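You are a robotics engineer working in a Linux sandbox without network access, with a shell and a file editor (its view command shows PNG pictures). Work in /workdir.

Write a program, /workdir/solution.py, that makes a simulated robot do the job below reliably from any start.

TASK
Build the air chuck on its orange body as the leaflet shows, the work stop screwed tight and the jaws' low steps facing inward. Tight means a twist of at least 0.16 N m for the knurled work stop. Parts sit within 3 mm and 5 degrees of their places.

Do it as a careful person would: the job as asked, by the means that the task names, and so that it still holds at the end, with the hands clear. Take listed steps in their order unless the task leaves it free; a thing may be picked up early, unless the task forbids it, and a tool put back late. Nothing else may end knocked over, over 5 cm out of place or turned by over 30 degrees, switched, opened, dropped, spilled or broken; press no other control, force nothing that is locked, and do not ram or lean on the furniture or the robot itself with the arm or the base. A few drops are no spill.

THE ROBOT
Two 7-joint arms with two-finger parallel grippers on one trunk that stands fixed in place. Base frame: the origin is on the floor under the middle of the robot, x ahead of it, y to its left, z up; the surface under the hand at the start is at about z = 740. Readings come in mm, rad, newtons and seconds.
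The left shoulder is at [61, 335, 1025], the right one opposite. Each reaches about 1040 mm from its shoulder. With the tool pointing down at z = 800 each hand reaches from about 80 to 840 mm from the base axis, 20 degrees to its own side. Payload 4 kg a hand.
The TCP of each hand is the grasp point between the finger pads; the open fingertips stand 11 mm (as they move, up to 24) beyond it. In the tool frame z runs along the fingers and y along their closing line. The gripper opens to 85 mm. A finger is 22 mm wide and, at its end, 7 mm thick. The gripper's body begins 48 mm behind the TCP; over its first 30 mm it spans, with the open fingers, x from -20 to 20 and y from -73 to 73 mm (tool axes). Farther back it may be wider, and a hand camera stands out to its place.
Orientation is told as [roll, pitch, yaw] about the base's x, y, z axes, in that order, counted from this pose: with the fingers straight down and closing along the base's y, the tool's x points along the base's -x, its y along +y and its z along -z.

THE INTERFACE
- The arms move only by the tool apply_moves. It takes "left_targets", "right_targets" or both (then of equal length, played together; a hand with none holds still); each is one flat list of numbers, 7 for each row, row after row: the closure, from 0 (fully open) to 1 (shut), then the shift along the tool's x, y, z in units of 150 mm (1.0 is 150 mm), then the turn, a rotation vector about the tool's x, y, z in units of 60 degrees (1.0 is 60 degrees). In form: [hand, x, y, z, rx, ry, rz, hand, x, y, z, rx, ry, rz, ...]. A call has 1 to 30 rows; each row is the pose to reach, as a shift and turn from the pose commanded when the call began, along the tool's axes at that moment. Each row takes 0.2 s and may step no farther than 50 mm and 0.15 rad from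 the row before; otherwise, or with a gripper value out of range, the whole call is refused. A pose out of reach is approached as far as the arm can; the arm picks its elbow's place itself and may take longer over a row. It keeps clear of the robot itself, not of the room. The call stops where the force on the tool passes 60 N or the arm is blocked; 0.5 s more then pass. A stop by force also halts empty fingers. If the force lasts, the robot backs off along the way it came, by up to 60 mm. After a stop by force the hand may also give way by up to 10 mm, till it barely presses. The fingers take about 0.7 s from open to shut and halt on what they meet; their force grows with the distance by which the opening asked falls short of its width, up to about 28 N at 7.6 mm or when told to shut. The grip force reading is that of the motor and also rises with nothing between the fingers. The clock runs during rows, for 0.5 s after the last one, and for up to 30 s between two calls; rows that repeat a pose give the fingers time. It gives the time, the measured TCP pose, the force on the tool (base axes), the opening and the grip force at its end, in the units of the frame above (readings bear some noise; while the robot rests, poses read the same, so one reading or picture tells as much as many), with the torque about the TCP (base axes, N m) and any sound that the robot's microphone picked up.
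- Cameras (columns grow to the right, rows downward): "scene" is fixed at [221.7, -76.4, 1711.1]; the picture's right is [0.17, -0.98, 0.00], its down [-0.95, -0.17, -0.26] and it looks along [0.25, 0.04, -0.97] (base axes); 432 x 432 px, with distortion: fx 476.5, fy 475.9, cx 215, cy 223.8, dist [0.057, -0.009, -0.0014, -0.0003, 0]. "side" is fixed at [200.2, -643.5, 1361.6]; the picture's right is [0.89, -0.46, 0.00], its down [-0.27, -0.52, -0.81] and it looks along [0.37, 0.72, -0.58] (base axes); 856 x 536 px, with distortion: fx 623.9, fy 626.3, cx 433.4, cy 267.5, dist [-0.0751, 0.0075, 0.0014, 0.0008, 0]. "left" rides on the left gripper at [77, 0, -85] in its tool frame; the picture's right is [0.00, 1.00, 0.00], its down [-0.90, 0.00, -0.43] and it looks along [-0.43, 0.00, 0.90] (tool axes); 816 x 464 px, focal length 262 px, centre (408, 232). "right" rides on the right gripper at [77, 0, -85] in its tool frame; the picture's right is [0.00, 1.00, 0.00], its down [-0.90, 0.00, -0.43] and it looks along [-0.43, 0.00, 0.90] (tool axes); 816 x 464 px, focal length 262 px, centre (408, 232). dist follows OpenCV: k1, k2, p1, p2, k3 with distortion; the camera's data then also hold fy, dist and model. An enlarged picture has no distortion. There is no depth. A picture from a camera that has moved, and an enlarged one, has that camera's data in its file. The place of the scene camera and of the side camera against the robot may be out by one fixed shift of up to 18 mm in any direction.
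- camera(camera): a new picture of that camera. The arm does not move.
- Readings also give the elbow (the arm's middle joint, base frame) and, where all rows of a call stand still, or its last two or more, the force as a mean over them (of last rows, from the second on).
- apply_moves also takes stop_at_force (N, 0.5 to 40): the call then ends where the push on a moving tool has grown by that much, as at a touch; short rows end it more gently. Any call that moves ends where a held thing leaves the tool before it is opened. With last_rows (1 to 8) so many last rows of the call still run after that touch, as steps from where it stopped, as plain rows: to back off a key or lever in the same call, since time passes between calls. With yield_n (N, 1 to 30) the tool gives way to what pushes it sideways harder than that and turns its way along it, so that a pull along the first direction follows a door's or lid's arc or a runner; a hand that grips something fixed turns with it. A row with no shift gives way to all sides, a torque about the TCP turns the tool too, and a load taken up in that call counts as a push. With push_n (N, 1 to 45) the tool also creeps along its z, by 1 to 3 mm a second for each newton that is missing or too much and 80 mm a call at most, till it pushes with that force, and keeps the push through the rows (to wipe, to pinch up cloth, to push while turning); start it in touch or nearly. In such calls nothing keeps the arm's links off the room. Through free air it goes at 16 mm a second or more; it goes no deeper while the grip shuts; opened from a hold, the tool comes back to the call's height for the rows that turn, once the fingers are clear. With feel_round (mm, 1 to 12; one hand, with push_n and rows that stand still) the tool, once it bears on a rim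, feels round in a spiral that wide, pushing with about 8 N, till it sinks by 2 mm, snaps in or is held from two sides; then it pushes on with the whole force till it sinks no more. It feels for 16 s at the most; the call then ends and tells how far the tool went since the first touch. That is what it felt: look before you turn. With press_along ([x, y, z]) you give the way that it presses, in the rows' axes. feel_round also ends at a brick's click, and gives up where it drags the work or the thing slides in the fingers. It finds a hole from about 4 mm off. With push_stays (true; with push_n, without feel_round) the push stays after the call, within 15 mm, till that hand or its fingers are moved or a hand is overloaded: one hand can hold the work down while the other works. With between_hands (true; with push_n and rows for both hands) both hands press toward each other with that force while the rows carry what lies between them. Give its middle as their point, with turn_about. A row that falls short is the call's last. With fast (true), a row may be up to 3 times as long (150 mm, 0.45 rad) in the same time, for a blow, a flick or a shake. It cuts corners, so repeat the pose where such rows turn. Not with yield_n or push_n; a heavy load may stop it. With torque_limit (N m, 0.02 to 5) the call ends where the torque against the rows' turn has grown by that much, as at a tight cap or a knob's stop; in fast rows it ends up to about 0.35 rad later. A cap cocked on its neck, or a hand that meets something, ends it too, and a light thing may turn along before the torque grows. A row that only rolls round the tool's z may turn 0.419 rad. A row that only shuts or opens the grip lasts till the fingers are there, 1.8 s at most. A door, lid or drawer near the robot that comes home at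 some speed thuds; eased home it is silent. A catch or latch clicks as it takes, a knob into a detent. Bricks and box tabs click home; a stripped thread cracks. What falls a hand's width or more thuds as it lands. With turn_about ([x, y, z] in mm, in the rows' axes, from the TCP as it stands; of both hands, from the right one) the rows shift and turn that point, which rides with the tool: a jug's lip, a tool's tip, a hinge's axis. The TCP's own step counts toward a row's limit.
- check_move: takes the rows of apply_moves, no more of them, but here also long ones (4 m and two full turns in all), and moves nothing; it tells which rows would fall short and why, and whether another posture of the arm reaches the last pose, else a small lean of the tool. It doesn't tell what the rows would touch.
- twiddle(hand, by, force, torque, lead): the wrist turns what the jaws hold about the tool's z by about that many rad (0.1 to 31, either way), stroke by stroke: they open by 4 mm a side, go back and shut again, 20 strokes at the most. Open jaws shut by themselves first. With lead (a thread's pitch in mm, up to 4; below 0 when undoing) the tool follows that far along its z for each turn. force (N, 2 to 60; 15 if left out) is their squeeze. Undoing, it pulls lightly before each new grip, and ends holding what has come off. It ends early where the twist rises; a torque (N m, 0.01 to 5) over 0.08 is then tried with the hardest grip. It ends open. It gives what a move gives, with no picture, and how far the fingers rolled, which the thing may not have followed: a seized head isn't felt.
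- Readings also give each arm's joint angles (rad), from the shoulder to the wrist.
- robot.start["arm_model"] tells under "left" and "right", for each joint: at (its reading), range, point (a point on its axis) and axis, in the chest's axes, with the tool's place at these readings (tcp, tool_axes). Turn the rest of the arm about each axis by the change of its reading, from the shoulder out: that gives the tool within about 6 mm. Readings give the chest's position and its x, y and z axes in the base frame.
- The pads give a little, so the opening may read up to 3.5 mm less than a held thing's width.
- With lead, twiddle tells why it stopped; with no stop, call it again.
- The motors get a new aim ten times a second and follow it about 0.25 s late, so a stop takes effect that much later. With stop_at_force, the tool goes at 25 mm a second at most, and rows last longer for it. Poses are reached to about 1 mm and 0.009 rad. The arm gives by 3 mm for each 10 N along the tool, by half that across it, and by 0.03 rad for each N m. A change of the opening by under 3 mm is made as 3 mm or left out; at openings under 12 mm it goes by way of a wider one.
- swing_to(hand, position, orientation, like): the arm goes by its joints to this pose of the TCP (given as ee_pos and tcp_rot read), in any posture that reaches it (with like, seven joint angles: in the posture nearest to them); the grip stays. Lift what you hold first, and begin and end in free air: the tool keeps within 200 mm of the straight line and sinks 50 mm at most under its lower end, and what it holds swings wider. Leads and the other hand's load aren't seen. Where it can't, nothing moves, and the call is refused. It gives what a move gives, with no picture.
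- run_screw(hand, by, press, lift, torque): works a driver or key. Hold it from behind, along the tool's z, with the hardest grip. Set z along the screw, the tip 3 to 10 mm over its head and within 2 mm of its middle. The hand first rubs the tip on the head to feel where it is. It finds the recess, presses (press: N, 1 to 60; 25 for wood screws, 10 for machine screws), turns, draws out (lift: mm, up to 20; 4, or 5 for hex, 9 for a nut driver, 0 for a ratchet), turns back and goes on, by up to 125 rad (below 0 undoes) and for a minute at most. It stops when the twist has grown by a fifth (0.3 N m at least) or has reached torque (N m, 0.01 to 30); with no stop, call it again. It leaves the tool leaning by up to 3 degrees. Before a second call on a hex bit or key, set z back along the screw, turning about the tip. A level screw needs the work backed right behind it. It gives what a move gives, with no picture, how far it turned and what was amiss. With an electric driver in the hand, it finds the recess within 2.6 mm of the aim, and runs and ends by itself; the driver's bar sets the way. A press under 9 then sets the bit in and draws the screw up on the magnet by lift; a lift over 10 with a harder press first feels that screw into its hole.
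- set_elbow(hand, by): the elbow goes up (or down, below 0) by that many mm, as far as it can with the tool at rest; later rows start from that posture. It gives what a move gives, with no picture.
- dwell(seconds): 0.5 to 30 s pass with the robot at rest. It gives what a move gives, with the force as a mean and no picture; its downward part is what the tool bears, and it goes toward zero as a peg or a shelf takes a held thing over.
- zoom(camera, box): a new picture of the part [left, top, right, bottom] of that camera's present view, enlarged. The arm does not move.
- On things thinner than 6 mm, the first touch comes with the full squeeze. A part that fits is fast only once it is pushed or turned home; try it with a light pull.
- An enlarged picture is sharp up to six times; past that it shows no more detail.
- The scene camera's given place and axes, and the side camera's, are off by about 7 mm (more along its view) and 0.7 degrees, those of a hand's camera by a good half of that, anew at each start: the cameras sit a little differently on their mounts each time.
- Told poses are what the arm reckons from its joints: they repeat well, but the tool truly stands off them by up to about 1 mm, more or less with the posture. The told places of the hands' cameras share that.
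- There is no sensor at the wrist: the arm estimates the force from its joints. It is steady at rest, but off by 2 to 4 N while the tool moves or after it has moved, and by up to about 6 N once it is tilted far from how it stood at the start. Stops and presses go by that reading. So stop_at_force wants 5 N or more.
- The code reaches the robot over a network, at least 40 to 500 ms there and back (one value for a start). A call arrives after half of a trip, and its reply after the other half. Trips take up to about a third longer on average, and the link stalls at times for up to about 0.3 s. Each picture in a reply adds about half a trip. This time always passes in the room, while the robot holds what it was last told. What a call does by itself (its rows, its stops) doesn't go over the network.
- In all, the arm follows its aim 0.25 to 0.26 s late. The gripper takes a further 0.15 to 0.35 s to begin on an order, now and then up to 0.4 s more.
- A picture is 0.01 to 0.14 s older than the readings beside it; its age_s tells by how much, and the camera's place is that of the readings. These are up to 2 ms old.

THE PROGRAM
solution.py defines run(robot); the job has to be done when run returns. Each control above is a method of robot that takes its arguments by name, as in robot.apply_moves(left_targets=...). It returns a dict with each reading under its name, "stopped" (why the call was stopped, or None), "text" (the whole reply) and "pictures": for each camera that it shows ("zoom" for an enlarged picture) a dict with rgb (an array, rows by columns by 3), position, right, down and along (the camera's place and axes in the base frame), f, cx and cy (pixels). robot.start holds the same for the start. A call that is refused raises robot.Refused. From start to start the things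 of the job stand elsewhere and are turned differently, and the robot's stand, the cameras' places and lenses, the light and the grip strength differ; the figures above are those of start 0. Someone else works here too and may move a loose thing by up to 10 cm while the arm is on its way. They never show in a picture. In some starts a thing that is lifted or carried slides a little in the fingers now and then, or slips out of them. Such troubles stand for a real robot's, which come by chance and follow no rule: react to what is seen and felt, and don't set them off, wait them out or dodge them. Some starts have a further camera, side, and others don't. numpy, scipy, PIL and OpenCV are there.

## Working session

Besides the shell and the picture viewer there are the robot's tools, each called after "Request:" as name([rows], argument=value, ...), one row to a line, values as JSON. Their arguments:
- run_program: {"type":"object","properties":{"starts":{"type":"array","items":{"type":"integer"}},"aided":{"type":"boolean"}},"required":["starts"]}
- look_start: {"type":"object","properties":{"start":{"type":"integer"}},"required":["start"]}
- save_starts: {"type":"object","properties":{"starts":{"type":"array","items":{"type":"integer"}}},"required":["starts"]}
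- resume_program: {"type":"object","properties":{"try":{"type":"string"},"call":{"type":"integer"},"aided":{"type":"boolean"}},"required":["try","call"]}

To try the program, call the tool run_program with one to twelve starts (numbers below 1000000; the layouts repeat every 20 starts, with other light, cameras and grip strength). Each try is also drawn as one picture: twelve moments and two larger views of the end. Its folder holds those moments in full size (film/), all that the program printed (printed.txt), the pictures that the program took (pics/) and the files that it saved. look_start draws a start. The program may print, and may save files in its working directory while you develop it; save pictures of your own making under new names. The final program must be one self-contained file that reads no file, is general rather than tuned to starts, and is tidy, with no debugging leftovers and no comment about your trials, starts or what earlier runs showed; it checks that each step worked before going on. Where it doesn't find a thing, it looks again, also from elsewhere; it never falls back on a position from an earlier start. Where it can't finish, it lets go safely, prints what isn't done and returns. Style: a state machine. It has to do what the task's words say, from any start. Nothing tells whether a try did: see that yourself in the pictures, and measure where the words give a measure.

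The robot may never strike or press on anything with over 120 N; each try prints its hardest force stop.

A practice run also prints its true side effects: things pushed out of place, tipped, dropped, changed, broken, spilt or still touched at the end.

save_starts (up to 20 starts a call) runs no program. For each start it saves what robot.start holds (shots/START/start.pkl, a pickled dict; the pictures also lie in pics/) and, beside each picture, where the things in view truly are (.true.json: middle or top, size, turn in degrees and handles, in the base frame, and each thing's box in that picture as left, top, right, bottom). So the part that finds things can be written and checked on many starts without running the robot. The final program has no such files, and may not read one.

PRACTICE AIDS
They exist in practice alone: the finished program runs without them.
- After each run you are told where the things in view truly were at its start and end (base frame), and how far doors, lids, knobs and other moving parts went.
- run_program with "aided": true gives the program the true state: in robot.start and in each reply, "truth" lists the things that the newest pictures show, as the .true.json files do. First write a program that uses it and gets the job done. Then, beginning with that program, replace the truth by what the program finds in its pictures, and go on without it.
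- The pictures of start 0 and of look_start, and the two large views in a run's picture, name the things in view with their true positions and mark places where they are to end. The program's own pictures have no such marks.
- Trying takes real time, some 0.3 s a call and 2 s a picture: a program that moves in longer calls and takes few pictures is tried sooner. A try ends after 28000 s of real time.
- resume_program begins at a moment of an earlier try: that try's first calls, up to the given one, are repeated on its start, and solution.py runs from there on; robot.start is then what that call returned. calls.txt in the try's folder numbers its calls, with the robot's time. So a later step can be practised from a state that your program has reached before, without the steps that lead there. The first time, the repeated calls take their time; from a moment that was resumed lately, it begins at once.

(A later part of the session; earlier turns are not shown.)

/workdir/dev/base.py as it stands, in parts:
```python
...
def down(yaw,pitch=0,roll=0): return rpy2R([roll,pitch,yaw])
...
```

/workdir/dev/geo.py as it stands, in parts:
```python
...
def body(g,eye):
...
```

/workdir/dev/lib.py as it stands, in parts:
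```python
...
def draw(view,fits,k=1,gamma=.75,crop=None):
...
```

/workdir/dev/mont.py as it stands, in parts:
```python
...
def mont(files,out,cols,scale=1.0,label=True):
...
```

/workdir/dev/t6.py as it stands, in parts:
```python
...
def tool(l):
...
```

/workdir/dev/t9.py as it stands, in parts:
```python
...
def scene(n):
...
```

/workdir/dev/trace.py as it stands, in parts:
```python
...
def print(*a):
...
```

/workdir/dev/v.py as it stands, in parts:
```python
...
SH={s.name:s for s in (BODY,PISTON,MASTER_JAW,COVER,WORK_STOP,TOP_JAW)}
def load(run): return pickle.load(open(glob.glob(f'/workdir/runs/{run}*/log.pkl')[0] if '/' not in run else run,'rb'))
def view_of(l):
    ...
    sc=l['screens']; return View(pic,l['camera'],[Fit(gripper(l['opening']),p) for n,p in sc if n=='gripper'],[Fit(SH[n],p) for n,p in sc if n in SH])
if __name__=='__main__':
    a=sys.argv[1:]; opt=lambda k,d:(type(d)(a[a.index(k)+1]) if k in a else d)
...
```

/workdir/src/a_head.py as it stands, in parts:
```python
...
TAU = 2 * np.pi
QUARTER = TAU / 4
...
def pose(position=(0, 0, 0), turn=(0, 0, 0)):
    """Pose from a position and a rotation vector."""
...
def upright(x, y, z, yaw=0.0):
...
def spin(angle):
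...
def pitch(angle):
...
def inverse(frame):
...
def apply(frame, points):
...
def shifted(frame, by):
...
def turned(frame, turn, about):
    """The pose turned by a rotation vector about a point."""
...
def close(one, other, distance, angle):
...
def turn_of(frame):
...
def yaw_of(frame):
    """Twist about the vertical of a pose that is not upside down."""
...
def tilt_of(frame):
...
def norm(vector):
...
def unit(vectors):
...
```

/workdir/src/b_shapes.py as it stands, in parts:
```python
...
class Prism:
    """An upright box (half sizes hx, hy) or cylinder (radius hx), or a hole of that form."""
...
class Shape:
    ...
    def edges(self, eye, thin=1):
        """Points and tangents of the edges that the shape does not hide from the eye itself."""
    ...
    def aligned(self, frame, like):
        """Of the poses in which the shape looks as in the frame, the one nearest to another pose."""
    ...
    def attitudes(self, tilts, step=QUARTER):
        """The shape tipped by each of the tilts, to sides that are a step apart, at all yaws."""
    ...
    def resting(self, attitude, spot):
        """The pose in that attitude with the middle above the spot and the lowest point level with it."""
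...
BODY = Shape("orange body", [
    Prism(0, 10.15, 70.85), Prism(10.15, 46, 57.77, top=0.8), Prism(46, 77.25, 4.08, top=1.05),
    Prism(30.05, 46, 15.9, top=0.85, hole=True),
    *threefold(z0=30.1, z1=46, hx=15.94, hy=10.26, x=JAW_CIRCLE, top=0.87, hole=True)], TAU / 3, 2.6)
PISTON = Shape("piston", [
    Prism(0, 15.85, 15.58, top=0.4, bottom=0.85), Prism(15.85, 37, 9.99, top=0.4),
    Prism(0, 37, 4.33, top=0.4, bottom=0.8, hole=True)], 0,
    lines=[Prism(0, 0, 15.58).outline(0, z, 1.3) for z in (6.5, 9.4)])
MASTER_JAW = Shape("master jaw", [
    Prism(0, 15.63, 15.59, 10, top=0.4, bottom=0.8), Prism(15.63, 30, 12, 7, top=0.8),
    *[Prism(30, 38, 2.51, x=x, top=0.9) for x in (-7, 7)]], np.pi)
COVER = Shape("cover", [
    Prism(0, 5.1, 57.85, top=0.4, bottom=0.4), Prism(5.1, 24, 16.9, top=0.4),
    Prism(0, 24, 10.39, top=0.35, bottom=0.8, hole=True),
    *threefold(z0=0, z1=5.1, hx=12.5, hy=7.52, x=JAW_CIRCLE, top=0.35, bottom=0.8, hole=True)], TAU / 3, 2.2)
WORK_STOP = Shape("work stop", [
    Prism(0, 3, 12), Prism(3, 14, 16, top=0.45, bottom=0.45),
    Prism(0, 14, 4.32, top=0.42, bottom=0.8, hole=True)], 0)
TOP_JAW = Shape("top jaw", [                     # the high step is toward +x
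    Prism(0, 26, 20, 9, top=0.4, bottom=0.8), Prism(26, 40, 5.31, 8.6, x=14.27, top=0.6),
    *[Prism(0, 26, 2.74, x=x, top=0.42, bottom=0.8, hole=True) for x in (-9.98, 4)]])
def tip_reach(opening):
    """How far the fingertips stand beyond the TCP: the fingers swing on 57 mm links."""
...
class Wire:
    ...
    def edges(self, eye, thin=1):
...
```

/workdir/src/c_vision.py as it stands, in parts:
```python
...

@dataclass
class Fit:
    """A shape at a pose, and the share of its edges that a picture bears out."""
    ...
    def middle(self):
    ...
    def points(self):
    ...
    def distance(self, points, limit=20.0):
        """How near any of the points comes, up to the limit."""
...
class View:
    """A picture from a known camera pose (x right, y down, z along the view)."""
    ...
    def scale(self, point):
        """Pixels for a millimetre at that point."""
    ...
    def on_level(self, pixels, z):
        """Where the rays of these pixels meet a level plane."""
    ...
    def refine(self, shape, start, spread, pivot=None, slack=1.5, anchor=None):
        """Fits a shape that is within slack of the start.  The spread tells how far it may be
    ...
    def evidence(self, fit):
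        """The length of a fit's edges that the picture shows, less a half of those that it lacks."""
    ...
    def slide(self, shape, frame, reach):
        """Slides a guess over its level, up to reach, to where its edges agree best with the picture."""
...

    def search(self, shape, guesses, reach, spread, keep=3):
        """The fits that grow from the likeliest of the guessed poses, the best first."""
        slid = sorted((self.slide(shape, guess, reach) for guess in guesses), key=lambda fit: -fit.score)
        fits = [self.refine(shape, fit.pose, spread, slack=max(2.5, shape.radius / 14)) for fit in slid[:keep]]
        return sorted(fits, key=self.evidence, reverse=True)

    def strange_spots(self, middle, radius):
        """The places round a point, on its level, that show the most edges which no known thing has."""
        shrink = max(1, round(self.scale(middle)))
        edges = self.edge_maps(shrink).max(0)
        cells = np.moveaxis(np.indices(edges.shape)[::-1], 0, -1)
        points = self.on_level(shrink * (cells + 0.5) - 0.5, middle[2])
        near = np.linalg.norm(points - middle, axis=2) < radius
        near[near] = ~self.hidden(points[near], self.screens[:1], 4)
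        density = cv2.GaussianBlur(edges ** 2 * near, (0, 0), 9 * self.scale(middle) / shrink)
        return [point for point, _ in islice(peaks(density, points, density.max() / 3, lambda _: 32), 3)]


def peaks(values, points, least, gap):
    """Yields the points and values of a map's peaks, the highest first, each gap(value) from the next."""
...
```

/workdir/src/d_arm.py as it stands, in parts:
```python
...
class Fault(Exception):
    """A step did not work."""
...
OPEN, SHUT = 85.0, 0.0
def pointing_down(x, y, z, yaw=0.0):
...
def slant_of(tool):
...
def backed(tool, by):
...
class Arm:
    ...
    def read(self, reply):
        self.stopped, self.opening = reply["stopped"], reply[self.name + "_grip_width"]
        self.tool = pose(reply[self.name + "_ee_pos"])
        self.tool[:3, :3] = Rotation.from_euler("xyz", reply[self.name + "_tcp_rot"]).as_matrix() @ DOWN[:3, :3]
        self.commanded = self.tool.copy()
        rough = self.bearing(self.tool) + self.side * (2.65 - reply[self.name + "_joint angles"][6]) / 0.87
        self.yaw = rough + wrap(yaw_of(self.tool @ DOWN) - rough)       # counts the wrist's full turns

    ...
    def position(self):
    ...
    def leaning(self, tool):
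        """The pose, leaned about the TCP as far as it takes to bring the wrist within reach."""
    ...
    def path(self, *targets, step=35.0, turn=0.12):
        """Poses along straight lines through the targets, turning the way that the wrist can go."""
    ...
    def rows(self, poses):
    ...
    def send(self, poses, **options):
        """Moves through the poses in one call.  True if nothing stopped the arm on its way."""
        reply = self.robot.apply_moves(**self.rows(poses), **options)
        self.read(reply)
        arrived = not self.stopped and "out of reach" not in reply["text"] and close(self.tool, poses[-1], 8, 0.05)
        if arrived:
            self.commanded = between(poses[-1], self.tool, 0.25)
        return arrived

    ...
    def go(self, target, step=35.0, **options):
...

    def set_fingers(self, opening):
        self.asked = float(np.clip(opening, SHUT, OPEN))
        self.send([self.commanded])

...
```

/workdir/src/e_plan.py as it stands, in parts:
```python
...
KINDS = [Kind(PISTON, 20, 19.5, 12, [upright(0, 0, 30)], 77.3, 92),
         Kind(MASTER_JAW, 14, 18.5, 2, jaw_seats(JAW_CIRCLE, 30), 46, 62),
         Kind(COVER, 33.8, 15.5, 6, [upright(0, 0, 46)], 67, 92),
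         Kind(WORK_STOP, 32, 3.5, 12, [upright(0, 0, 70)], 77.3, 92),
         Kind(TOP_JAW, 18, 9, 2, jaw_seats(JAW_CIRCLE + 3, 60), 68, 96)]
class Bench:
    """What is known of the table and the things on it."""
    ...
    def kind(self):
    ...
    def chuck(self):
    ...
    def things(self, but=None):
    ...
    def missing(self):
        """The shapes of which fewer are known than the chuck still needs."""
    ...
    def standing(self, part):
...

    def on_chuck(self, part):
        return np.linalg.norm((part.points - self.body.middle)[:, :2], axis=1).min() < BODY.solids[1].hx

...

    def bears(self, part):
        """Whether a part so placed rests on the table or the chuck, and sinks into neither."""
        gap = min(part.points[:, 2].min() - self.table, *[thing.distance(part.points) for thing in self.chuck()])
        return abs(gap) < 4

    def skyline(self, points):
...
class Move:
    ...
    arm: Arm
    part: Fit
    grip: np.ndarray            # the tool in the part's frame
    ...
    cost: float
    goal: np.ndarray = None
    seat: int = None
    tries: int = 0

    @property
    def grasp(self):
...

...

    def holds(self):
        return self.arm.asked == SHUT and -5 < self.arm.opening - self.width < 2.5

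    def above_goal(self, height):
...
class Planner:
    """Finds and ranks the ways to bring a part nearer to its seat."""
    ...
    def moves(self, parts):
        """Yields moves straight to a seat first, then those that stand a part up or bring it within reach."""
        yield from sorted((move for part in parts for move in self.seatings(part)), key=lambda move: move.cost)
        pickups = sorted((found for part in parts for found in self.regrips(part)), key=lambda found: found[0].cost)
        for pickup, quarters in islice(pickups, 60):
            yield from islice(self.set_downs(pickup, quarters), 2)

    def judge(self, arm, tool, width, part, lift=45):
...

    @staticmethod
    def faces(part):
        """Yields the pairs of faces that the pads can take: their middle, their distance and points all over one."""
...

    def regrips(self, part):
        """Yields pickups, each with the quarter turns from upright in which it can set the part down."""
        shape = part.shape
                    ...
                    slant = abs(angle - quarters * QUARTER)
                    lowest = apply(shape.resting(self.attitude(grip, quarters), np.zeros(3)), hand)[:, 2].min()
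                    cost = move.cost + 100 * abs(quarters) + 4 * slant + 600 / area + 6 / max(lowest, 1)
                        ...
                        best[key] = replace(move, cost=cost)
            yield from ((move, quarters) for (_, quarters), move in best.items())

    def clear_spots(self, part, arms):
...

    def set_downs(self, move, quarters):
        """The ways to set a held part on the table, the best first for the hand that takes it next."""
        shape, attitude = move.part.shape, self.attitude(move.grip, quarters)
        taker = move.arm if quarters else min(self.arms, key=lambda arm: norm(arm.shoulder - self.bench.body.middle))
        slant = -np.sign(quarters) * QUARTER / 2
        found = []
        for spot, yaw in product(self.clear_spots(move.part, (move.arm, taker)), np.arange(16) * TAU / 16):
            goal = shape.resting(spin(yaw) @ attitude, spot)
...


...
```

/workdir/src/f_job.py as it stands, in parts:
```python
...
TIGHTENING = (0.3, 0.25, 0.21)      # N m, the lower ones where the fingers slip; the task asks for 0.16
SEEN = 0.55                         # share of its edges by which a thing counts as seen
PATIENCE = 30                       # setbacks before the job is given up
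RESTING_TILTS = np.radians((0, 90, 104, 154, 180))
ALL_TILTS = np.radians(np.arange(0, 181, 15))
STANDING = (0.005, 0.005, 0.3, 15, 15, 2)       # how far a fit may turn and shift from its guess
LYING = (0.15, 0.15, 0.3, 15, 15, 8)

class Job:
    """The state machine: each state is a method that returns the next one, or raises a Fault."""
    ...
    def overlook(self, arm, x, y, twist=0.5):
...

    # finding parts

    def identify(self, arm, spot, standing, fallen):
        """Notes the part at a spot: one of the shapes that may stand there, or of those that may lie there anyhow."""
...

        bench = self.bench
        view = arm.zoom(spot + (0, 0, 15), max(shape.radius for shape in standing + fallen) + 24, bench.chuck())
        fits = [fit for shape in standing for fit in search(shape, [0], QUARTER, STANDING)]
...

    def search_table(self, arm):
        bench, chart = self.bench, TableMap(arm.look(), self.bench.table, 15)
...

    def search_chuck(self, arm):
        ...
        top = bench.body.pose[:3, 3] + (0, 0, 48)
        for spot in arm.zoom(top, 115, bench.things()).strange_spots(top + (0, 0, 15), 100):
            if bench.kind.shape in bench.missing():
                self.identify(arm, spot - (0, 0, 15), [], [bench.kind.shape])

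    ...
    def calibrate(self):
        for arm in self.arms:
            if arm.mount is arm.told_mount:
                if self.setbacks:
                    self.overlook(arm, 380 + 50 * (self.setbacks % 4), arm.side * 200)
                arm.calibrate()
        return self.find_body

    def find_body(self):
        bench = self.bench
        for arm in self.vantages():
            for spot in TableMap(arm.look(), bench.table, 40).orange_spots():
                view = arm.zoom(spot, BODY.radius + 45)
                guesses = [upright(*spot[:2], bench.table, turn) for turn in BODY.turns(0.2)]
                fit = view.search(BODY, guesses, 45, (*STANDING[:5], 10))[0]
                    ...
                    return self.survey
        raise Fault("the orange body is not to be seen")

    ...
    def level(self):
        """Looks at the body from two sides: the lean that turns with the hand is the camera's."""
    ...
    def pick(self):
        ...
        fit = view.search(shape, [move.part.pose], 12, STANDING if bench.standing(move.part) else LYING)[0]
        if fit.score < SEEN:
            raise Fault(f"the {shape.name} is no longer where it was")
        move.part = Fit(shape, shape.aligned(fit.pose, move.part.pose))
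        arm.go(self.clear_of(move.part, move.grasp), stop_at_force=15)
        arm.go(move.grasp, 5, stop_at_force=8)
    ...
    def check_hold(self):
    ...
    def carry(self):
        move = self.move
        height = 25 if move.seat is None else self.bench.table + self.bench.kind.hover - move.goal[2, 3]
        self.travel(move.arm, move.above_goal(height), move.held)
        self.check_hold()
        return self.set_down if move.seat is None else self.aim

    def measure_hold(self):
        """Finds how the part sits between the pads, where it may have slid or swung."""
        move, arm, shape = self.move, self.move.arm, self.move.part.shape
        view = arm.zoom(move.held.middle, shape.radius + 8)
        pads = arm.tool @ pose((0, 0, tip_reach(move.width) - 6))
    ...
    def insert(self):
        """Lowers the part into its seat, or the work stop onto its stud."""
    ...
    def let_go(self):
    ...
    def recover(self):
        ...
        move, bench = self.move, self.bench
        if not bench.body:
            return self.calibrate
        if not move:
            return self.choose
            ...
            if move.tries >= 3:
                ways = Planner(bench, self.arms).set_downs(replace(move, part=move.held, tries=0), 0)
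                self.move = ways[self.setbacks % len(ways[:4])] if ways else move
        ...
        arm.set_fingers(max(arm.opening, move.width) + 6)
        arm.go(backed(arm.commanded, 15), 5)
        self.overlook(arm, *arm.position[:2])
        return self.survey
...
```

View /workdir/tmp/m.png

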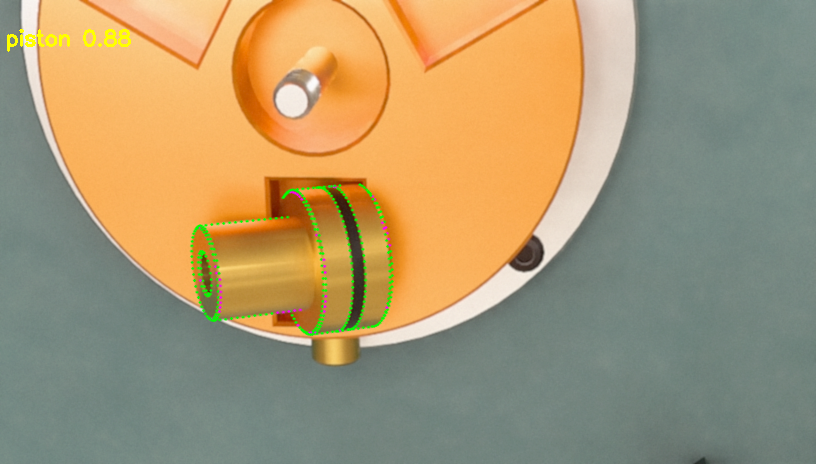

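```bash
cd /workdir && cp -r src tmp/v2 && python3 - <<'E'
import re
def sub(f,a,b):
    s=open(f).read(); assert s.count(a)==1,(f,a,s.count(a)); open(f,'w').write(s.replace(a,b))
sub('src/b_shapes.py','Prism(0, 3, 12), Prism(3, 14, 16','Prism(0, 3, 11), Prism(3, 14, 16')
# vision
sub('src/c_vision.py','''    def search(self, shape, guesses, reach, spread, keep=3):
        """The fits that grow from the likeliest of the guessed poses, the best first."""
        slid = sorted((self.slide(shape, guess, reach) for guess in guesses), key=lambda fit: -fit.score)
        fits = [self.refine(shape, fit.pose, spread, slack=max(2.5, shape.radius / 14)) for fit in slid[:keep]]
        return sorted(fits, key=self.evidence, reverse=True)

    def strange_spots(self, middle, radius):
        """The places round a point, on its level, that show the most edges which no known thing has."""
''','''    def likeliest(self, shape, guesses, reach, keep):
        return sorted((self.slide(shape, guess, reach) for guess in guesses), key=lambda fit: -fit.score)[:keep]

    def search(self, shape, guesses, reach, spread, keep=3):
        """The fits that grow from the likeliest of the guessed poses, the best first."""
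        fits = [self.refine(shape, fit.pose, spread, slack=max(2.5, shape.radius / 14))
                for fit in self.likeliest(shape, guesses, reach, keep)]
        return sorted(fits, key=self.evidence, reverse=True)

    def strange_spots(self, middle, radius, size):
        """The places round a point, on its level, where a thing of that size would explain the most unknown edges."""
''')
sub('src/c_vision.py','''        density = cv2.GaussianBlur(edges ** 2 * near, (0, 0), 9 * self.scale(middle) / shrink)
        return [point for point, _ in islice(peaks(density, points, density.max() / 3, lambda _: 32), 3)]''',
'''        density = cv2.GaussianBlur(edges ** 2 * near, (0, 0), size ** 2 / 64 * self.scale(middle) / shrink)
        return [point for point, _ in islice(peaks(density, points, density.max() / 3, lambda _: 1.35 * size), 3)]''')
# bench
sub('src/e_plan.py','''    def bears(self, part):
        """Whether a part so placed rests on the table or the chuck, and sinks into neither."""
        gap = min(part.points[:, 2].min() - self.table, *[thing.distance(part.points) for thing in self.chuck()])
        return abs(gap) < 4
''','''    def clearance(self, part):
        """How far a part is from the table and the chuck; negative where it sinks into them."""
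        return min(part.points[:, 2].min() - self.table, *[thing.distance(part.points) for thing in self.chuck()])

    def bears(self, part):
        return abs(self.clearance(part)) < 4

    def settled(self, part, eye):
        """The part's pose, moved along the line of sight till it rests on something."""
        for _ in range(12):
            gap = self.clearance(part)
            if -2 < gap < 0.3:
                break
            part = Fit(part.shape, shifted(part.pose, (gap + 1) * unit(part.middle - eye)))
        return part.pose

    def props(self, spot, size):
        """Whether something is near enough for a part at that spot to lean on it."""
        return any(norm((thing.middle - spot)[:2]) < thing.shape.radius + size for thing in self.things())
''')
sub('src/f_job.py',open('src/f_job.py').read().split('    # finding parts\n\n')[1].split('    def search_table')[0],'''    def seek(self, view, shape, guesses, reach, spread, keep):
        """The fits of a shape that rests on something, near the likeliest of the guessed poses."""
        settled = [self.bench.settled(fit, view.eye) for fit in view.likeliest(shape, guesses, reach, keep)]
        return list(filter(self.bench.bears, view.search(shape, settled, 4, spread, keep)))

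    def polish(self, view, fit):
        """Tries a fit rolled and turned over, for as long as that suits the picture clearly better."""
        for _ in range(3):
            guesses = [turned(fit.pose, angle * axis, fit.middle) for axis in fit.pose[:3, :3].T for angle in ROLLS]
            rival = max([fit, *self.seek(view, fit.shape, guesses, 8, LYING, len(guesses))], key=view.evidence)
            if view.evidence(rival) < view.evidence(fit) + 12:
                break
            fit = rival
        return fit

    def identify(self, arm, spot, standing, fallen):
        """Notes the part at a spot: one of the shapes that may stand there, or of those that may lie there anyhow."""
        def fits(shapes, tilts, step, spread):
            for shape in shapes:
                guesses = [shape.resting(attitude, spot) for attitude in shape.attitudes(tilts, step)]
                yield from self.seek(view, shape, guesses, 0.9 * size, spread, min(3 + len(guesses) // 25, 30))

        bench, size = self.bench, max(shape.radius for shape in standing + fallen)
        view = arm.zoom(spot + (0, 0, 15), size + 24, bench.chuck())
        found = [*fits(standing, [0], QUARTER, STANDING), *fits(fallen, RESTING_TILTS, QUARTER, LYING)]
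        if bench.props(spot, size) and not any(fit.score > 0.75 for fit in found):
            found += fits(fallen, ALL_TILTS[:4] if COVER in fallen else ALL_TILTS, 0.3, LYING)
        best = max(found, key=view.evidence, default=None)
        if best and best.shape in fallen and best.score > 0.4:
            best = self.polish(view, best)
        if best and bench.plausible(best):
            bench.loose = [part for part in bench.loose if norm(part.middle - best.middle) > 14] + [best]

''')
sub('src/f_job.py','''        for spot in arm.zoom(top, 115, bench.things()).strange_spots(top + (0, 0, 15), 100):
            if bench.kind.shape in bench.missing():
                self.identify(arm, spot - (0, 0, 15), [], [bench.kind.shape])''','''        for spot in arm.zoom(top, 115, bench.things()).strange_spots(top + (0, 0, 15), 100, shape.radius):
            if shape in bench.missing():
                self.identify(arm, spot - (0, 0, 15), [], [shape])''')
sub('src/f_job.py','''        bench = self.bench
        top = bench.body.pose''','''        bench, shape = self.bench, self.bench.kind.shape
        top = bench.body.pose''')
sub('src/f_job.py','SEEN = 0.55                         # share of its edges by which a thing counts as seen\n','')
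sub('src/c_vision.py','''@dataclass
class Fit:''','''SEEN = 0.55                 # share of its edges by which a thing counts as seen


@dataclass
class Fit:''')
sub('src/f_job.py','ALL_TILTS = np.radians(np.arange(0, 181, 15))\n','ALL_TILTS = np.radians(np.arange(0, 181, 15))\nROLLS = (-0.7, -0.35, 0.35, 0.7, np.pi)\n')
sub('src/e_plan.py','''    def on_chuck(self, part):''','''    def plausible(self, part):
        """Whether a fit is good enough to be a loose part.  A fallen one far from the chuck needs to be better."""
        doubt = 0 if self.standing(part) else norm(part.middle - self.body.middle) / 2500
        twins = [other for other in self.seated.values() if other.shape is part.shape]
        return part.score > SEEN + doubt and all(norm(part.middle - twin.middle) > 8 for twin in twins)

    def on_chuck(self, part):''')
E
cat > dev/t11.py <<'E'
"""offline: the chuck search on logged pictures"""
from v import *
import time
def job_for(l):
    j=Job.__new__(Job); j.bench=b=Bench(); j.setbacks=1; b.table=l['table']
    for n,p in l['screens']:
        if n=='orange body': b.body=Fit(BODY,p)
        elif n in SH:
            f=Fit(SH[n],p)
            if p[2,3]>b.table+20:
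                st=[k.shape for k in KINDS].index(f.shape); b.seated[st,sum(k[0]==st for k in b.seated)]=f
            else: b.loose.append(f)
    return j
class A:
    def __init__(s,v): s.v=v
    def zoom(s,p,r,known=()):
        return View(dict(rgb=s.v.rgb,f=s.v.f,cx=s.v.centre[0]+.5,cy=s.v.centre[1]+.5),s.v.camera,s.v.screens[:1],known)
if __name__=='__main__':
  L=load(sys.argv[1]); shape=SH[sys.argv[2]]; ims=[]
  for k in map(int,sys.argv[3:]):
    l=L[k]; v=view_of(l); j=job_for(l); b=j.bench; t=time.time()
    top=b.body.pose[:3,3]+(0,0,48)
    spots=v.strange_spots(top+(0,0,15),100,shape.radius); n=len(b.loose)
    for s in spots:
        j.identify(A(v),s-(0,0,15),[],[shape])
        if len(b.loose)>n: break
    f=b.loose[n:]
    print(k,[s.round().tolist() for s in spots],[(round(x.score,2),round(v.evidence(x)),x.middle.round().tolist(),round(np.degrees(tilt_of(x.pose)))) for x in f],'%.0fs'%(time.time()-t),flush=True)
    ims.append(draw(v,f))
  mont(ims,'tmp/m.png',3,.55)
E
python3 - <<'E'
import sys; sys.path.insert(0,'dev')
from v import *
L=load('011_start1')
print([(i,l['state'][:2]) for i,l in enumerate(L) if l['state']=='survey' and not l['fits'] and l['pic']['f']>300])
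E
grep -n "#1[01][0-9] " runs/011_start1/trace.txt | cut -c1-110 | head -30
```

```text
[(27, 'su'), (47, 'su'), (52, 'su'), (67, 'su'), (88, 'su'), (106, 'su'), (111, 'su'), (116, 'su'), (126, 'su'), (136, 'su'), (148, 'su'), (158, 'su'), (167, 'su'), (199, 'su'), (221, 'su'), (229, 'su')]
494:      #100 master jaw 0.78 ev324 [656.28 126.46 758.39] yaw 38.2 tilt 0.2
503:      #101 master jaw 0.74 ev229 [572.    30.55 820.53] yaw 0.8 tilt 0.5
505:      #102 orange body 0.90 ev1297 [535.    29.6  778.15] yaw -0.0 tilt 0.1 d [ 0.28 -0.13 -0.37] [ 0.    
515:      #103 master jaw 0.73 ev255 [572.49  29.41 788.95] yaw -0.0 tilt 1.5
523:      #104 master jaw 0.97 ev456 [ 533.8  -248.73  758.41] yaw 98.9 tilt 0.1
543:      #107 master jaw 0.33 ev-1 [494.88 -14.14 802.4 ] yaw 153.5 tilt 104.7
544:      #107 master jaw 0.34 ev3 [497.37 -15.41 803.55] yaw 151.5 tilt 76.0
545:      #108 master jaw 0.60 ev182 [510.49  66.75 795.68] yaw -153.7 tilt 95.2
546:      #108 master jaw 0.86 ev325 [511.62  67.19 791.57] yaw -131.2 tilt 94.1
554:      #110 piston 0.16 ev-135 [403.68  97.35 757.48] yaw -0.0 tilt 0.0
555:      #110 master jaw 0.24 ev-68 [401.73 100.3  757.69] yaw 58.2 tilt 0.2
556:      #110 work stop 0.26 ev-34 [395.9  103.06 747.28] yaw 0.0 tilt 0.0
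557:      #110 top jaw 0.32 ev-11 [405.24 102.54 759.71] yaw -119.8 tilt 0.1
558:      #110 master jaw 0.95 ev336 [398.6  105.44 750.12] yaw 148.3 tilt 89.1
559:      #112 master jaw 0.30 ev-19 [523.34  -8.67 805.18] yaw -35.0 tilt 102.5
560:      #112 master jaw 0.33 ev0 [495.23 -14.49 800.43] yaw 152.6 tilt 104.6
561:      #113 master jaw 0.59 ev173 [510.59  66.8  795.4 ] yaw -152.6 tilt 95.3
562:      #113 master jaw 0.85 ev320 [511.62  67.19 791.63] yaw -131.3 tilt 94.1
570:      #115 piston 0.18 ev-118 [403.57  97.74 758.01] yaw 0.0 tilt 0.0
571:      #115 master jaw 0.24 ev-65 [402.14 100.39 759.67] yaw 57.9 tilt 0.2
572:      #115 work stop 0.21 ev-55 [399.52 100.89 747.45] yaw -0.0 tilt 0.0
573:      #115 top jaw 0.30 ev-28 [405.29 102.55 759.84] yaw -119.8 tilt 0.1
574:      #115 master jaw 0.95 ev332 [398.63 105.45 750.22] yaw 148.3 tilt 89.1
575:      #117 master jaw 0.31 ev-8 [494.83 -14.1  802.72] yaw 153.5 tilt 104.8
576:      #117 master jaw 0.36 ev11 [505.48   2.47 810.97] yaw 133.6 tilt 148.5
577:      #118 master jaw 0.65 ev214 [510.75  66.87 794.47] yaw -150.2 tilt 95.2
578:      #118 master jaw 0.54 ev126 [509.39  66.76 802.79] yaw 173.5 tilt 94.0
587:      #119 master jaw 0.29 ev-26 [511.82  64.83 793.74] yaw -148.7 tilt 98.4
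```

```bash
cd /workdir && (python3 dev/t11.py 011_start1 piston 27 47 52 67 88 > tmp/a.txt 2>&1 & python3 dev/t11.py 011_start1 "master jaw" 106 111 116 126 136 > tmp/b.txt 2>&1; wait; cat tmp/a.txt tmp/b.txt; python3 dev/t11.py 011_start1 cover 199 221 229)
```

```text
27 [[568.0, 19.0, 803.0], [512.0, -5.0, 803.0], [566.0, 51.0, 803.0]] [(0.62, 230, [572.0, 29.0, 800.0], 55)] 8s
47 [[533.0, -45.0, 803.0], [568.0, 3.0, 803.0], [515.0, 54.0, 803.0]] [(0.91, 456, [572.0, 24.0, 795.0], 63)] 9s
52 [[570.0, 21.0, 803.0], [567.0, 52.0, 803.0], [548.0, 97.0, 803.0]] [(0.61, 174, [557.0, 24.0, 803.0], 102)] 5s
67 [[488.0, 97.0, 803.0], [467.0, 73.0, 803.0], [509.0, 69.0, 803.0]] [] 17s
88 [[563.0, 16.0, 803.0], [512.0, 63.0, 803.0], [512.0, -0.0, 803.0]] [] 16s
106 [[513.0, -1.0, 803.0], [495.0, 57.0, 803.0], [526.0, 72.0, 803.0]] [(0.72, 256, [511.0, 67.0, 795.0], 93)] 62s
111 [[513.0, -1.0, 803.0], [495.0, 56.0, 803.0], [526.0, 71.0, 803.0]] [(0.72, 259, [510.0, 67.0, 798.0], 93)] 63s
116 [[512.0, 0.0, 803.0], [495.0, 56.0, 803.0], [526.0, 71.0, 803.0]] [(0.76, 266, [512.0, 67.0, 790.0], 94)] 104s
126 [[511.0, -2.0, 803.0], [495.0, 51.0, 803.0], [529.0, 67.0, 803.0]] [(0.69, 227, [510.0, 66.0, 797.0], 93)] 60s
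136 [[495.0, 48.0, 803.0], [512.0, -2.0, 803.0], [528.0, 68.0, 803.0]] [(0.72, 250, [512.0, 66.0, 789.0], 93)] 37s
199 [[530.0, 33.0, 803.0], [451.0, 42.0, 803.0], [610.0, 25.0, 803.0]] [(0.9, 1427, [531.0, 30.0, 816.0], 19)] 22s
221 [[538.0, -5.0, 803.0], [598.0, 48.0, 803.0], [522.0, 74.0, 803.0]] [(0.9, 1516, [528.0, 31.0, 816.0], 19)] 24s
229 [[545.0, 51.0, 803.0], [624.0, 42.0, 803.0], [572.0, -25.0, 803.0]] [(0.8, 1237, [531.0, 30.0, 815.0], 19)] 27s
```

```bash
cd /workdir && python3 - <<'E'
def sub(f,a,b):
    s=open(f).read(); assert s.count(a)==1,(f,a,s.count(a)); open(f,'w').write(s.replace(a,b))
s=open('src/f_job.py').read()
a=s.index('    def seek('); b=s.index('    def identify(')
s=s[:a]+'''    def polish(self, view, fit):
        """Tries a fit rolled, turned over, nearer and farther, for as long as that suits the picture clearly better."""
        for _ in range(4):
            guesses = [turned(fit.pose, angle * axis, fit.middle) for axis in fit.pose[:3, :3].T for angle in ROLLS]
            guesses += [shifted(fit.pose, depth * unit(fit.middle - view.eye)) for depth in (-6, 0, 6, 12)]
            rivals = filter(self.bench.bears, view.search(fit.shape, guesses, 8, LYING, keep=len(guesses)))
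            rival = next(rivals, fit)
            if view.evidence(rival) < view.evidence(fit) + 12:
                break
            fit = rival
        return fit

'''+s[b:]
open('src/f_job.py','w').write(s)
sub('src/f_job.py','''                yield from self.seek(view, shape, guesses, 0.9 * size, spread, min(3 + len(guesses) // 25, 30))
''','''                likely = view.likeliest(shape, guesses, 0.9 * size, min(3 + len(guesses) // 25, 30))
                settled = [bench.settled(fit, view.eye) for fit in likely]
                yield from filter(bench.bears, view.search(shape, settled, 4, spread, keep=len(settled)))
''')
E
cat > dev/t12.py <<'E'
"""offline: identify on logged close pictures"""
from t11 import *
L=load(sys.argv[1]); shape=SH[sys.argv[2]]; ims=[]
for k in map(int,sys.argv[3:]):
    l=L[k]; v=view_of(l); j=job_for(l); b=j.bench; t=time.time(); n=len(b.loose)
    s=v.on_level(v.size/2,b.table+63)
    j.identify(A(v),s-(0,0,15),[],[shape]); f=b.loose[n:]
    print(k,s.round(),[(round(x.score,2),round(v.evidence(x)),x.middle.round().tolist(),round(np.degrees(tilt_of(x.pose))),round(np.degrees(yaw_of(x.pose)))) for x in f],'%.0fs'%(time.time()-t),flush=True)
    ims.append(draw(v,f))
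mont(ims,'tmp/m%s.png'%sys.argv[2][0],3,.5)
E
(python3 dev/t12.py 011_start1 piston 28 29 30 48 49 53 54 68 69 > tmp/a.txt 2>&1 & python3 dev/t12.py 011_start1 "master jaw" 108 113 118 > tmp/b.txt 2>&1; wait; cat tmp/a.txt tmp/b.txt)
```

```text
28 [568.  18. 803.] [] 6s
29 [511.  -6. 803.] [] 4s
30 [565.  51. 803.] [] 8s
48 [533. -46. 803.] [] 4s
49 [568.   3. 803.] [(0.95, 486, [572.0, 24.0, 795.0], 63, -70)] 8s
53 [570.  21. 803.] [] 5s
54 [566.  53. 803.] [] 5s
68 [489.  97. 803.] [] 6s
69 [466.  73. 803.] [] 6s
108 [495.  53. 803.] [(0.85, 323, [512.0, 67.0, 792.0], 94, -131)] 31s
113 [495.  53. 803.] [(0.85, 322, [512.0, 67.0, 792.0], 94, -131)] 25s
118 [496.  52. 803.] [(0.84, 316, [512.0, 67.0, 792.0], 94, -131)] 21s
```

View /workdir/tmp/mp.png

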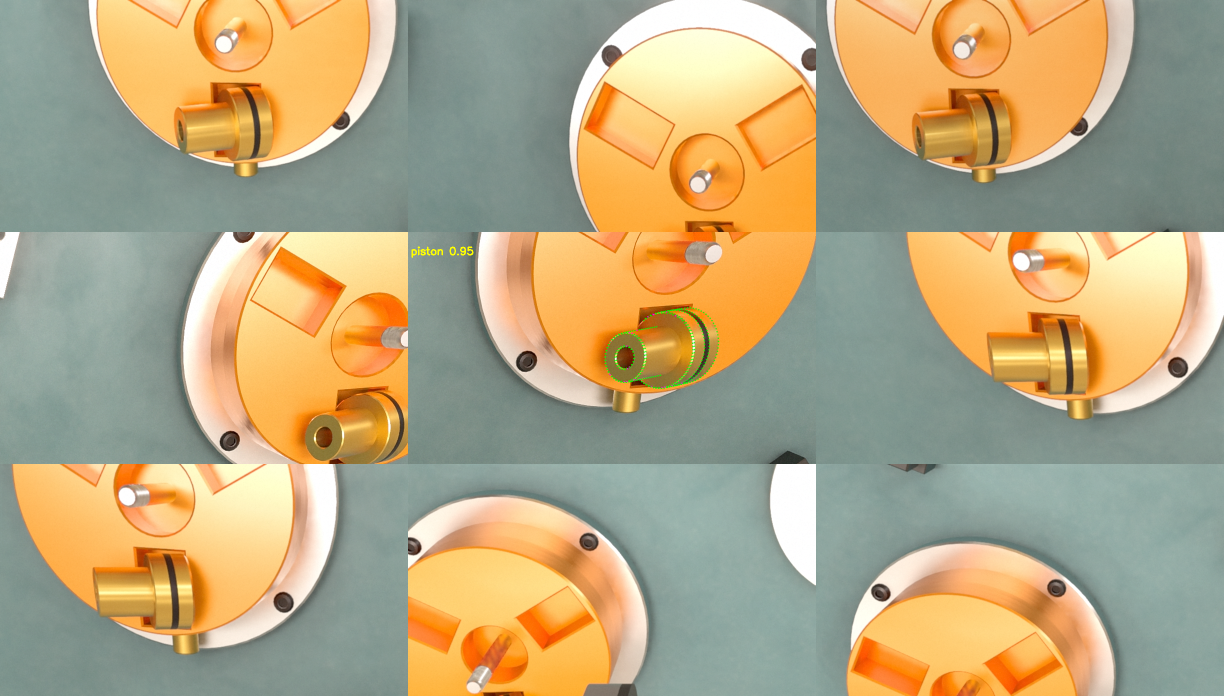

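```bash
cd /workdir && cat > dev/t13.py <<'E'
from t11 import *
L=load('011_start1'); shape=PISTON
for k in (28,53):
    l=L[k]; v=view_of(l); j=job_for(l); b=j.bench; spot=v.on_level(v.size/2,b.table+63)-(0,0,15)
    true=v.search(shape,[[p for n,p,s,_ in L[49]['fits'] if n=='piston'][-1]],12,LYING)[0]
    true=j.polish(v,true)
    print('true',true.score,true.middle,b.clearance(true))
    gs=[shape.resting(a,spot) for a in shape.attitudes(ALL_TILTS,.3)]
    ang=lambda f:round(np.degrees(np.arccos(np.clip(f.pose[:3,2]@true.pose[:3,2],-1,1))))
    lk=v.likeliest(shape,gs,22,15)
    for f in lk:
        s=Fit(shape,b.settled(f,v.eye)); r=v.search(shape,[s.pose],4,LYING)[0]
        if ang(f)<30: p=j.polish(v,r); ex=(round(p.score,2),ang(p),p.middle)
        else: ex=''
        print(ang(f),round(f.score,3),s.middle,'->',ang(r),round(r.score,2),round(v.evidence(r)),r.middle,round(b.clearance(r),1),ex)
E
python3 dev/t13.py
```

```text
true 0.873611330986023 [574.15  24.01 794.07] -1.2577646243881357
111 0.28 [569.04  35.14 805.18] -> 111 0.4 26 [569.72  35.42 805.23] -0.0 
12 0.278 [576.03  26.42 804.47] -> 11 0.43 68 [575.29  26.32 801.78] 0.1 (0.89, 0, array([574.11,  24.02, 794.2 ]))
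102 0.274 [566.68  21.84 805.18] -> 104 0.47 86 [567.96  21.78 798.65] -5.3 
103 0.265 [565.83  21.89 805.18] -> 104 0.36 21 [566.21  22.51 805.34] 0.2 
101 0.262 [567.84  21.6  803.93] -> 105 0.36 18 [568.43  22.27 800.57] -3.5 
105 0.259 [567.51  22.63 805.18] -> 104 0.36 18 [567.8   22.07 799.84] -5.0 
116 0.259 [568.32  25.14 803.34] -> 114 0.38 28 [569.49  23.94 795.84] -7.6 
107 0.257 [567.5   23.47 805.18] -> 107 0.35 11 [569.25  22.65 800.91] -3.8 
83 0.249 [574.28  28.2  804.46] -> 85 0.42 52 [573.27  28.58 805.91] 0.5 
101 0.248 [569.55  21.5  803.94] -> 106 0.46 80 [569.22  22.27 799.14] -4.4 
115 0.247 [571.72  25.77 805.19] -> 110 0.36 15 [571.78  23.9  806.11] 0.3 
103 0.246 [563.31  22.85 805.64] -> 102 0.4 46 [566.19  21.85 799.25] -5.7 
113 0.245 [566.63  25.19 805.18] -> 111 0.28 -33 [567.33  23.93 804.98] -0.7 
102 0.245 [568.37  21.75 805.19] -> 103 0.46 70 [568.75  21.96 802.35] -2.4 
103 0.245 [576.06  23.   805.66] -> 105 0.38 26 [577.37  23.16 801.22] -4.1 
true 0.7749287486076355 [574.4   23.96 793.15] -1.5040819577041358
104 0.286 [571.94  40.64 805.25] -> 104 0.44 61 [571.63  40.3  806.81] 0.8 
103 0.286 [572.    39.82 805.25] -> 102 0.55 118 [572.49  38.94 803.92] -2.1 
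100 0.279 [555.03  32.31 816.83] -> 99 0.36 17 [554.64  34.6  816.71] -2.5 
106 0.277 [572.74  40.57 805.25] -> 103 0.47 75 [572.74  39.94 805.81] -0.4 
102 0.273 [571.2   39.89 805.25] -> 103 0.49 92 [571.12  38.75 802.91] -2.6 
102 0.27 [570.4   39.96 805.25] -> 100 0.43 53 [569.66  39.18 807.21] 1.0 
108 0.265 [572.64  42.22 805.25] -> 105 0.44 57 [572.79  38.46 800.64] -3.2 
89 0.261 [556.99  23.75 802.07] -> 90 0.35 13 [556.49  24.92 804.4 ] -2.4 
102 0.26 [569.6   40.03 805.25] -> 100 0.41 43 [569.91  38.9  805.95] -0.2 
101 0.255 [583.56  25.7  800.51] -> 102 0.4 47 [582.71  26.31 799.32] -1.1 
77 0.251 [572.04  38.92 806.59] -> 79 0.37 24 [571.78  41.3  812.4 ] 4.8 
90 0.25 [582.83  24.09 800.52] -> 89 0.33 -3 [584.36  20.55 796.58] -4.5 
63 0.247 [573.82  36.49 803.42] -> 61 0.48 115 [573.71  38.17 808.59] 3.9 
103 0.244 [564.35  26.34 803.57] -> 99 0.32 -13 [564.62  26.31 803.07] -1.2 
104 0.242 [568.81  40.09 805.25] -> 104 0.44 64 [569.61  39.32 804.1 ] -1.8 
```

```bash
cd /workdir && python3 - <<'E'
def sub(f,a,b):
    s=open(f).read(); assert s.count(a)==1,(f,a,s.count(a)); open(f,'w').write(s.replace(a,b))
sub('src/f_job.py','''        best = max(found, key=view.evidence, default=None)
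        if best and best.shape in fallen and best.score > 0.4:
            best = self.polish(view, best)
        if best and bench.plausible(best):''','''        found.sort(key=view.evidence, reverse=True)
        found += [self.polish(view, fit) for fit in found[:4] if fit.shape in fallen and 0.38 < fit.score < 0.85]
        best = max(found, key=view.evidence, default=None)
        if best and bench.plausible(best):''')
# pick: polish after setbacks, choose again if the part lies otherwise
sub('src/f_job.py','''        if fit.score < SEEN:
            raise Fault(f"the {shape.name} is no longer where it was")
        move.part = Fit(shape, shape.aligned(fit.pose, move.part.pose))
''','''        if self.setbacks:
            fit = self.polish(view, fit)
        if not bench.plausible(fit):
            raise Fault(f"the {shape.name} is no longer where it was")
        fit.pose = shape.aligned(fit.pose, move.part.pose)
        if not close(fit.pose, move.part.pose, 20, 0.2):
            bench.loose.append(fit)
            self.move = None
            raise Fault(f"the {shape.name} lies otherwise than it seemed")
        move.part = fit
''')
sub('src/f_job.py','''        move = self.move
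        self.measure_hold()
        move.arm.go(move.above_goal(12))
        move.arm.send(move.arm.path(move.above_goal(-1.5), step=3), stop_at_force=6)
        self.check_hold()
        self.let_go()
        self.bench.loose.append(Fit(move.part.shape, move.goal))
        self.move = None
        return self.choose
''','''        """Puts the part on the table.  One that is not sure to stay as it was put is looked for anew."""
        move, arm = self.move, self.move.arm
        steady = move.exact and self.measure_hold()
        arm.send(arm.path(move.above_goal(12), move.above_goal(-1.5), step=3), stop_at_force=6)
        self.check_hold()
        self.let_go()
        self.move = None
        if steady:
            self.bench.loose.append(Fit(move.part.shape, move.goal))
            return self.choose
        self.overlook(arm, *arm.position[:2])
        return self.survey
''')
sub('src/f_job.py','''        if not bench.body:
            return self.calibrate
''','''        for arm in self.arms:
            if arm.at_limit:
                arm.straighten()
        if not bench.body:
            return self.calibrate
''')
sub('src/f_job.py','''set_downs(replace(move, part=move.held, tries=0), 0)''','''set_downs(replace(move, part=move.held, tries=0), move.attitude(0))''')
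sub('src/f_job.py','''        arm.go(backed(arm.commanded, 15), 5)
''','''        arm.send(arm.path(backed(arm.commanded, 15), step=5))
''')
# arm
sub('src/d_arm.py','''        self.commanded = self.tool.copy()
        rough''','''        self.commanded, self.at_limit = self.tool.copy(), "out of reach" in reply["text"]
        rough''')
sub('src/d_arm.py','''        reply = self.robot.apply_moves(**self.rows(poses), **options)
        self.read(reply)
        arrived = not self.stopped and "out of reach" not in reply["text"] and close(self.tool, poses[-1], 8, 0.05)''',
'''        self.read(self.robot.apply_moves(**self.rows(poses), **options))
        arrived = not self.stopped and not self.at_limit and close(self.tool, poses[-1], 8, 0.05)''')
sub('src/d_arm.py','''    def set_fingers(self''','''    def straighten(self):
        """Brings a joint back from its end: the tool rises a little while it turns to point down."""
        self.send(self.path(self.leaning(pointing_down(*self.position + (0, 0, 30), self.yaw)), step=5), stop_at_force=15)

    def set_fingers(self''')
# planner
sub('src/e_plan.py','''    tries: int = 0

''','''    exact: bool = True          # the pads lie on two faces, so the part keeps its attitude
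    tries: int = 0

''')
sub('src/e_plan.py','''        return self.arm.asked == SHUT and -5 < self.arm.opening - self.width < 2.5
''','''        fits = -5 < self.arm.opening - self.width < 2.5 if self.exact else self.arm.opening > 3
        return self.arm.asked == SHUT and fits

    def attitude(self, quarters):
        """The part tipped from upright by so many quarter turns about the closing line, which lies level."""
        return pitch(-quarters * QUARTER) @ spin(-np.arctan2(-self.grip[0, 1], self.grip[1, 1]))
''')
s=open('src/e_plan.py').read()
a=s.index('    @staticmethod\n    def attitude'); b=s.index('    def regrips')
open('src/e_plan.py','w').write(s[:a]+s[b:])
sub('src/e_plan.py','''        pickups = sorted((found for part in parts for found in self.regrips(part)), key=lambda found: found[0].cost)
        for pickup, quarters in islice(pickups, 60):
            yield from islice(self.set_downs(pickup, quarters), 2)
''','''        for ways in (self.regrips, self.pinches):
            pickups = sorted((found for part in parts for found in ways(part)), key=lambda found: found[0].cost)
            for pickup, attitude in islice(pickups, 60):
                yield from islice(self.set_downs(pickup, attitude), 2)
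''')
sub('src/e_plan.py','''"""Yields pickups, each with the quarter turns from upright in which it can set the part down."""''','''"""Yields pickups by two faces, each with an attitude in which it can set the part down."""''')
sub('src/e_plan.py','shape.resting(self.attitude(grip, quarters), np.zeros(3))','shape.resting(move.attitude(quarters), np.zeros(3))')
sub('src/e_plan.py','''            yield from ((move, quarters) for (_, quarters), move in best.items())
''','''            yield from ((move, move.attitude(quarters)) for (_, quarters), move in best.items())

    def pinches(self, part):
        """Yields pickups from above by whatever stands out, for a part that offers no two faces."""
        points = part.points
        for yaw, depth in product(np.arange(24) * TAU / 24, (22, 16, 10)):
            tips = points[:, 2].max() - depth
            upper = points[points[:, 2] > tips]
            site = upright(*upper.mean(0)[:2], tips, yaw)
            x, y, _ = apply(inverse(site), upper).T
            y = y[abs(x) < 13]
            if len(y) and np.ptp(y) < OPEN - 14:
                grip = inverse(part.pose) @ site @ pointing_down(0, y.min() + np.ptp(y) / 2, tip_reach(np.ptp(y)))
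                for move in self.pickups(part, grip, np.ptp(y)):
                    yield replace(move, exact=False, cost=move.cost + move.width - depth), pose(turn=turn_of(part.pose))
''')
sub('src/e_plan.py','''    def set_downs(self, move, quarters):''','''    def set_downs(self, move, attitude):''')
sub('src/e_plan.py','''        shape, attitude = move.part.shape, self.attitude(move.grip, quarters)
        taker = move.arm if quarters else min(self.arms, key=lambda arm: norm(arm.shoulder - self.bench.body.middle))
        slant = -np.sign(quarters) * QUARTER / 2
        found = []
''','''        shape, slant, found = move.part.shape, attitude[0, 2] * QUARTER / 2, []
        nearest = min(self.arms, key=lambda arm: norm(arm.shoulder - self.bench.body.middle))
        taker = nearest if tilt_of(attitude) < 0.01 else move.arm
''')
E
cat > dev/t14.py <<'E'
"""offline: plans for odd poses"""
from t11 import *
from t9 import scene
arms,b=scene(1); L=load('011_start1')
b.body=job_for(L[108]).bench.body; b.table=b.body.pose[2,3]
b.seated={(0,0):Fit(PISTON,b.body.pose@KINDS[0].seats[0])}
def show(p):
    t=time.time(); ms=list(islice(Planner(b,arms).moves([p]),3))
    print(p.shape.name,'%.0fs'%(time.time()-t),[(m.arm.name[0],m.exact,round(m.width,1),round(m.cost,1),round(np.degrees(slant_of(m.grasp))),round(np.degrees(slant_of(m.goal@m.grip))),round(np.degrees(tilt_of(m.goal))),m.goal[:3,3].round().tolist(),m.grasp[:3,3].round().tolist()) for m in ms])
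p=Fit(MASTER_JAW,[p for n,p,s,_ in L[108]['fits']][-1]); b.loose.append(p); show(p); b.loose.pop()
for st in (1,2):
    for k in range(len(KINDS[st].seats)): b.seated[st,k]=Fit(KINDS[st].shape,b.body.pose@KINDS[st].seats[k])
b.loose=[x for x in b.loose if x.shape is TOP_JAW]
for tilt in (np.pi,QUARTER):
  for spot in ((628,-91),(421,142)):
    p=Fit(WORK_STOP,WORK_STOP.resting(spin(.3)@pitch(tilt),np.array([*spot,b.table]))); b.loose.append(p); show(p); b.loose.pop()
E
python3 dev/t14.py;  python3 dev/t12.py 011_start1 piston 28 30 53 54
```

```text
master jaw 4s [('l', False, np.float64(25.7), np.float64(1.9), 0, 0, 94, [547.0, 127.0, 756.0], [512.0, 59.0, 822.0]), ('l', False, np.float64(25.7), np.float64(1.9), 0, 0, 94, [522.0, 138.0, 756.0], [512.0, 59.0, 822.0]), ('r', False, np.float64(25.7), np.float64(1.9), 0, 0, 94, [608.0, -97.0, 756.0], [512.0, 59.0, 822.0])]
work stop 4s [('r', True, 32, np.float64(0.1), 0, 0, 180, [615.0, -110.0, 754.0], [628.0, -91.0, 767.0]), ('r', True, 32, np.float64(0.1), 0, 0, 180, [615.0, -110.0, 754.0], [628.0, -91.0, 767.0]), ('r', True, 32, np.float64(0.1), 0, 0, 180, [615.0, -110.0, 754.0], [628.0, -91.0, 767.0])]
work stop 5s [('l', True, 32, np.float64(0.2), 0, 0, 180, [435.0, 190.0, 754.0], [421.0, 142.0, 767.0]), ('l', True, 32, np.float64(0.3), 0, 0, 180, [435.0, 190.0, 754.0], [421.0, 142.0, 767.0]), ('r', True, 32, np.float64(0.1), 0, 0, 180, [405.0, 130.0, 754.0], [421.0, 142.0, 767.0])]
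work stop 4s [('r', True, 32, np.float64(3.6), 0, 0, 90, [615.0, -103.0, 756.0], [629.0, -91.0, 773.0]), ('r', True, 32, np.float64(3.7), 0, 0, 90, [620.0, -115.0, 756.0], [629.0, -91.0, 773.0]), ('r', True, 32, np.float64(3.6), 0, 0, 90, [615.0, -103.0, 756.0], [629.0, -91.0, 773.0])]
work stop 4s [('l', True, 32, np.float64(4.3), 38, 52, 0, [480.0, 205.0, 740.0], [439.0, 148.0, 770.0]), ('l', True, 32, np.float64(4.4), 38, 52, 0, [480.0, 250.0, 740.0], [439.0, 148.0, 770.0]), ('l', True, 32, np.float64(3.7), 45, 45, 0, [435.0, 190.0, 740.0], [440.0, 148.0, 768.0])]
28 [568.  18. 803.] [(0.89, 431, [574.0, 24.0, 794.0], 64, -131)] 16s
30 [565.  51. 803.] [] 14s
53 [570.  21. 803.] [] 11s
54 [566.  53. 803.] [] 11s
```

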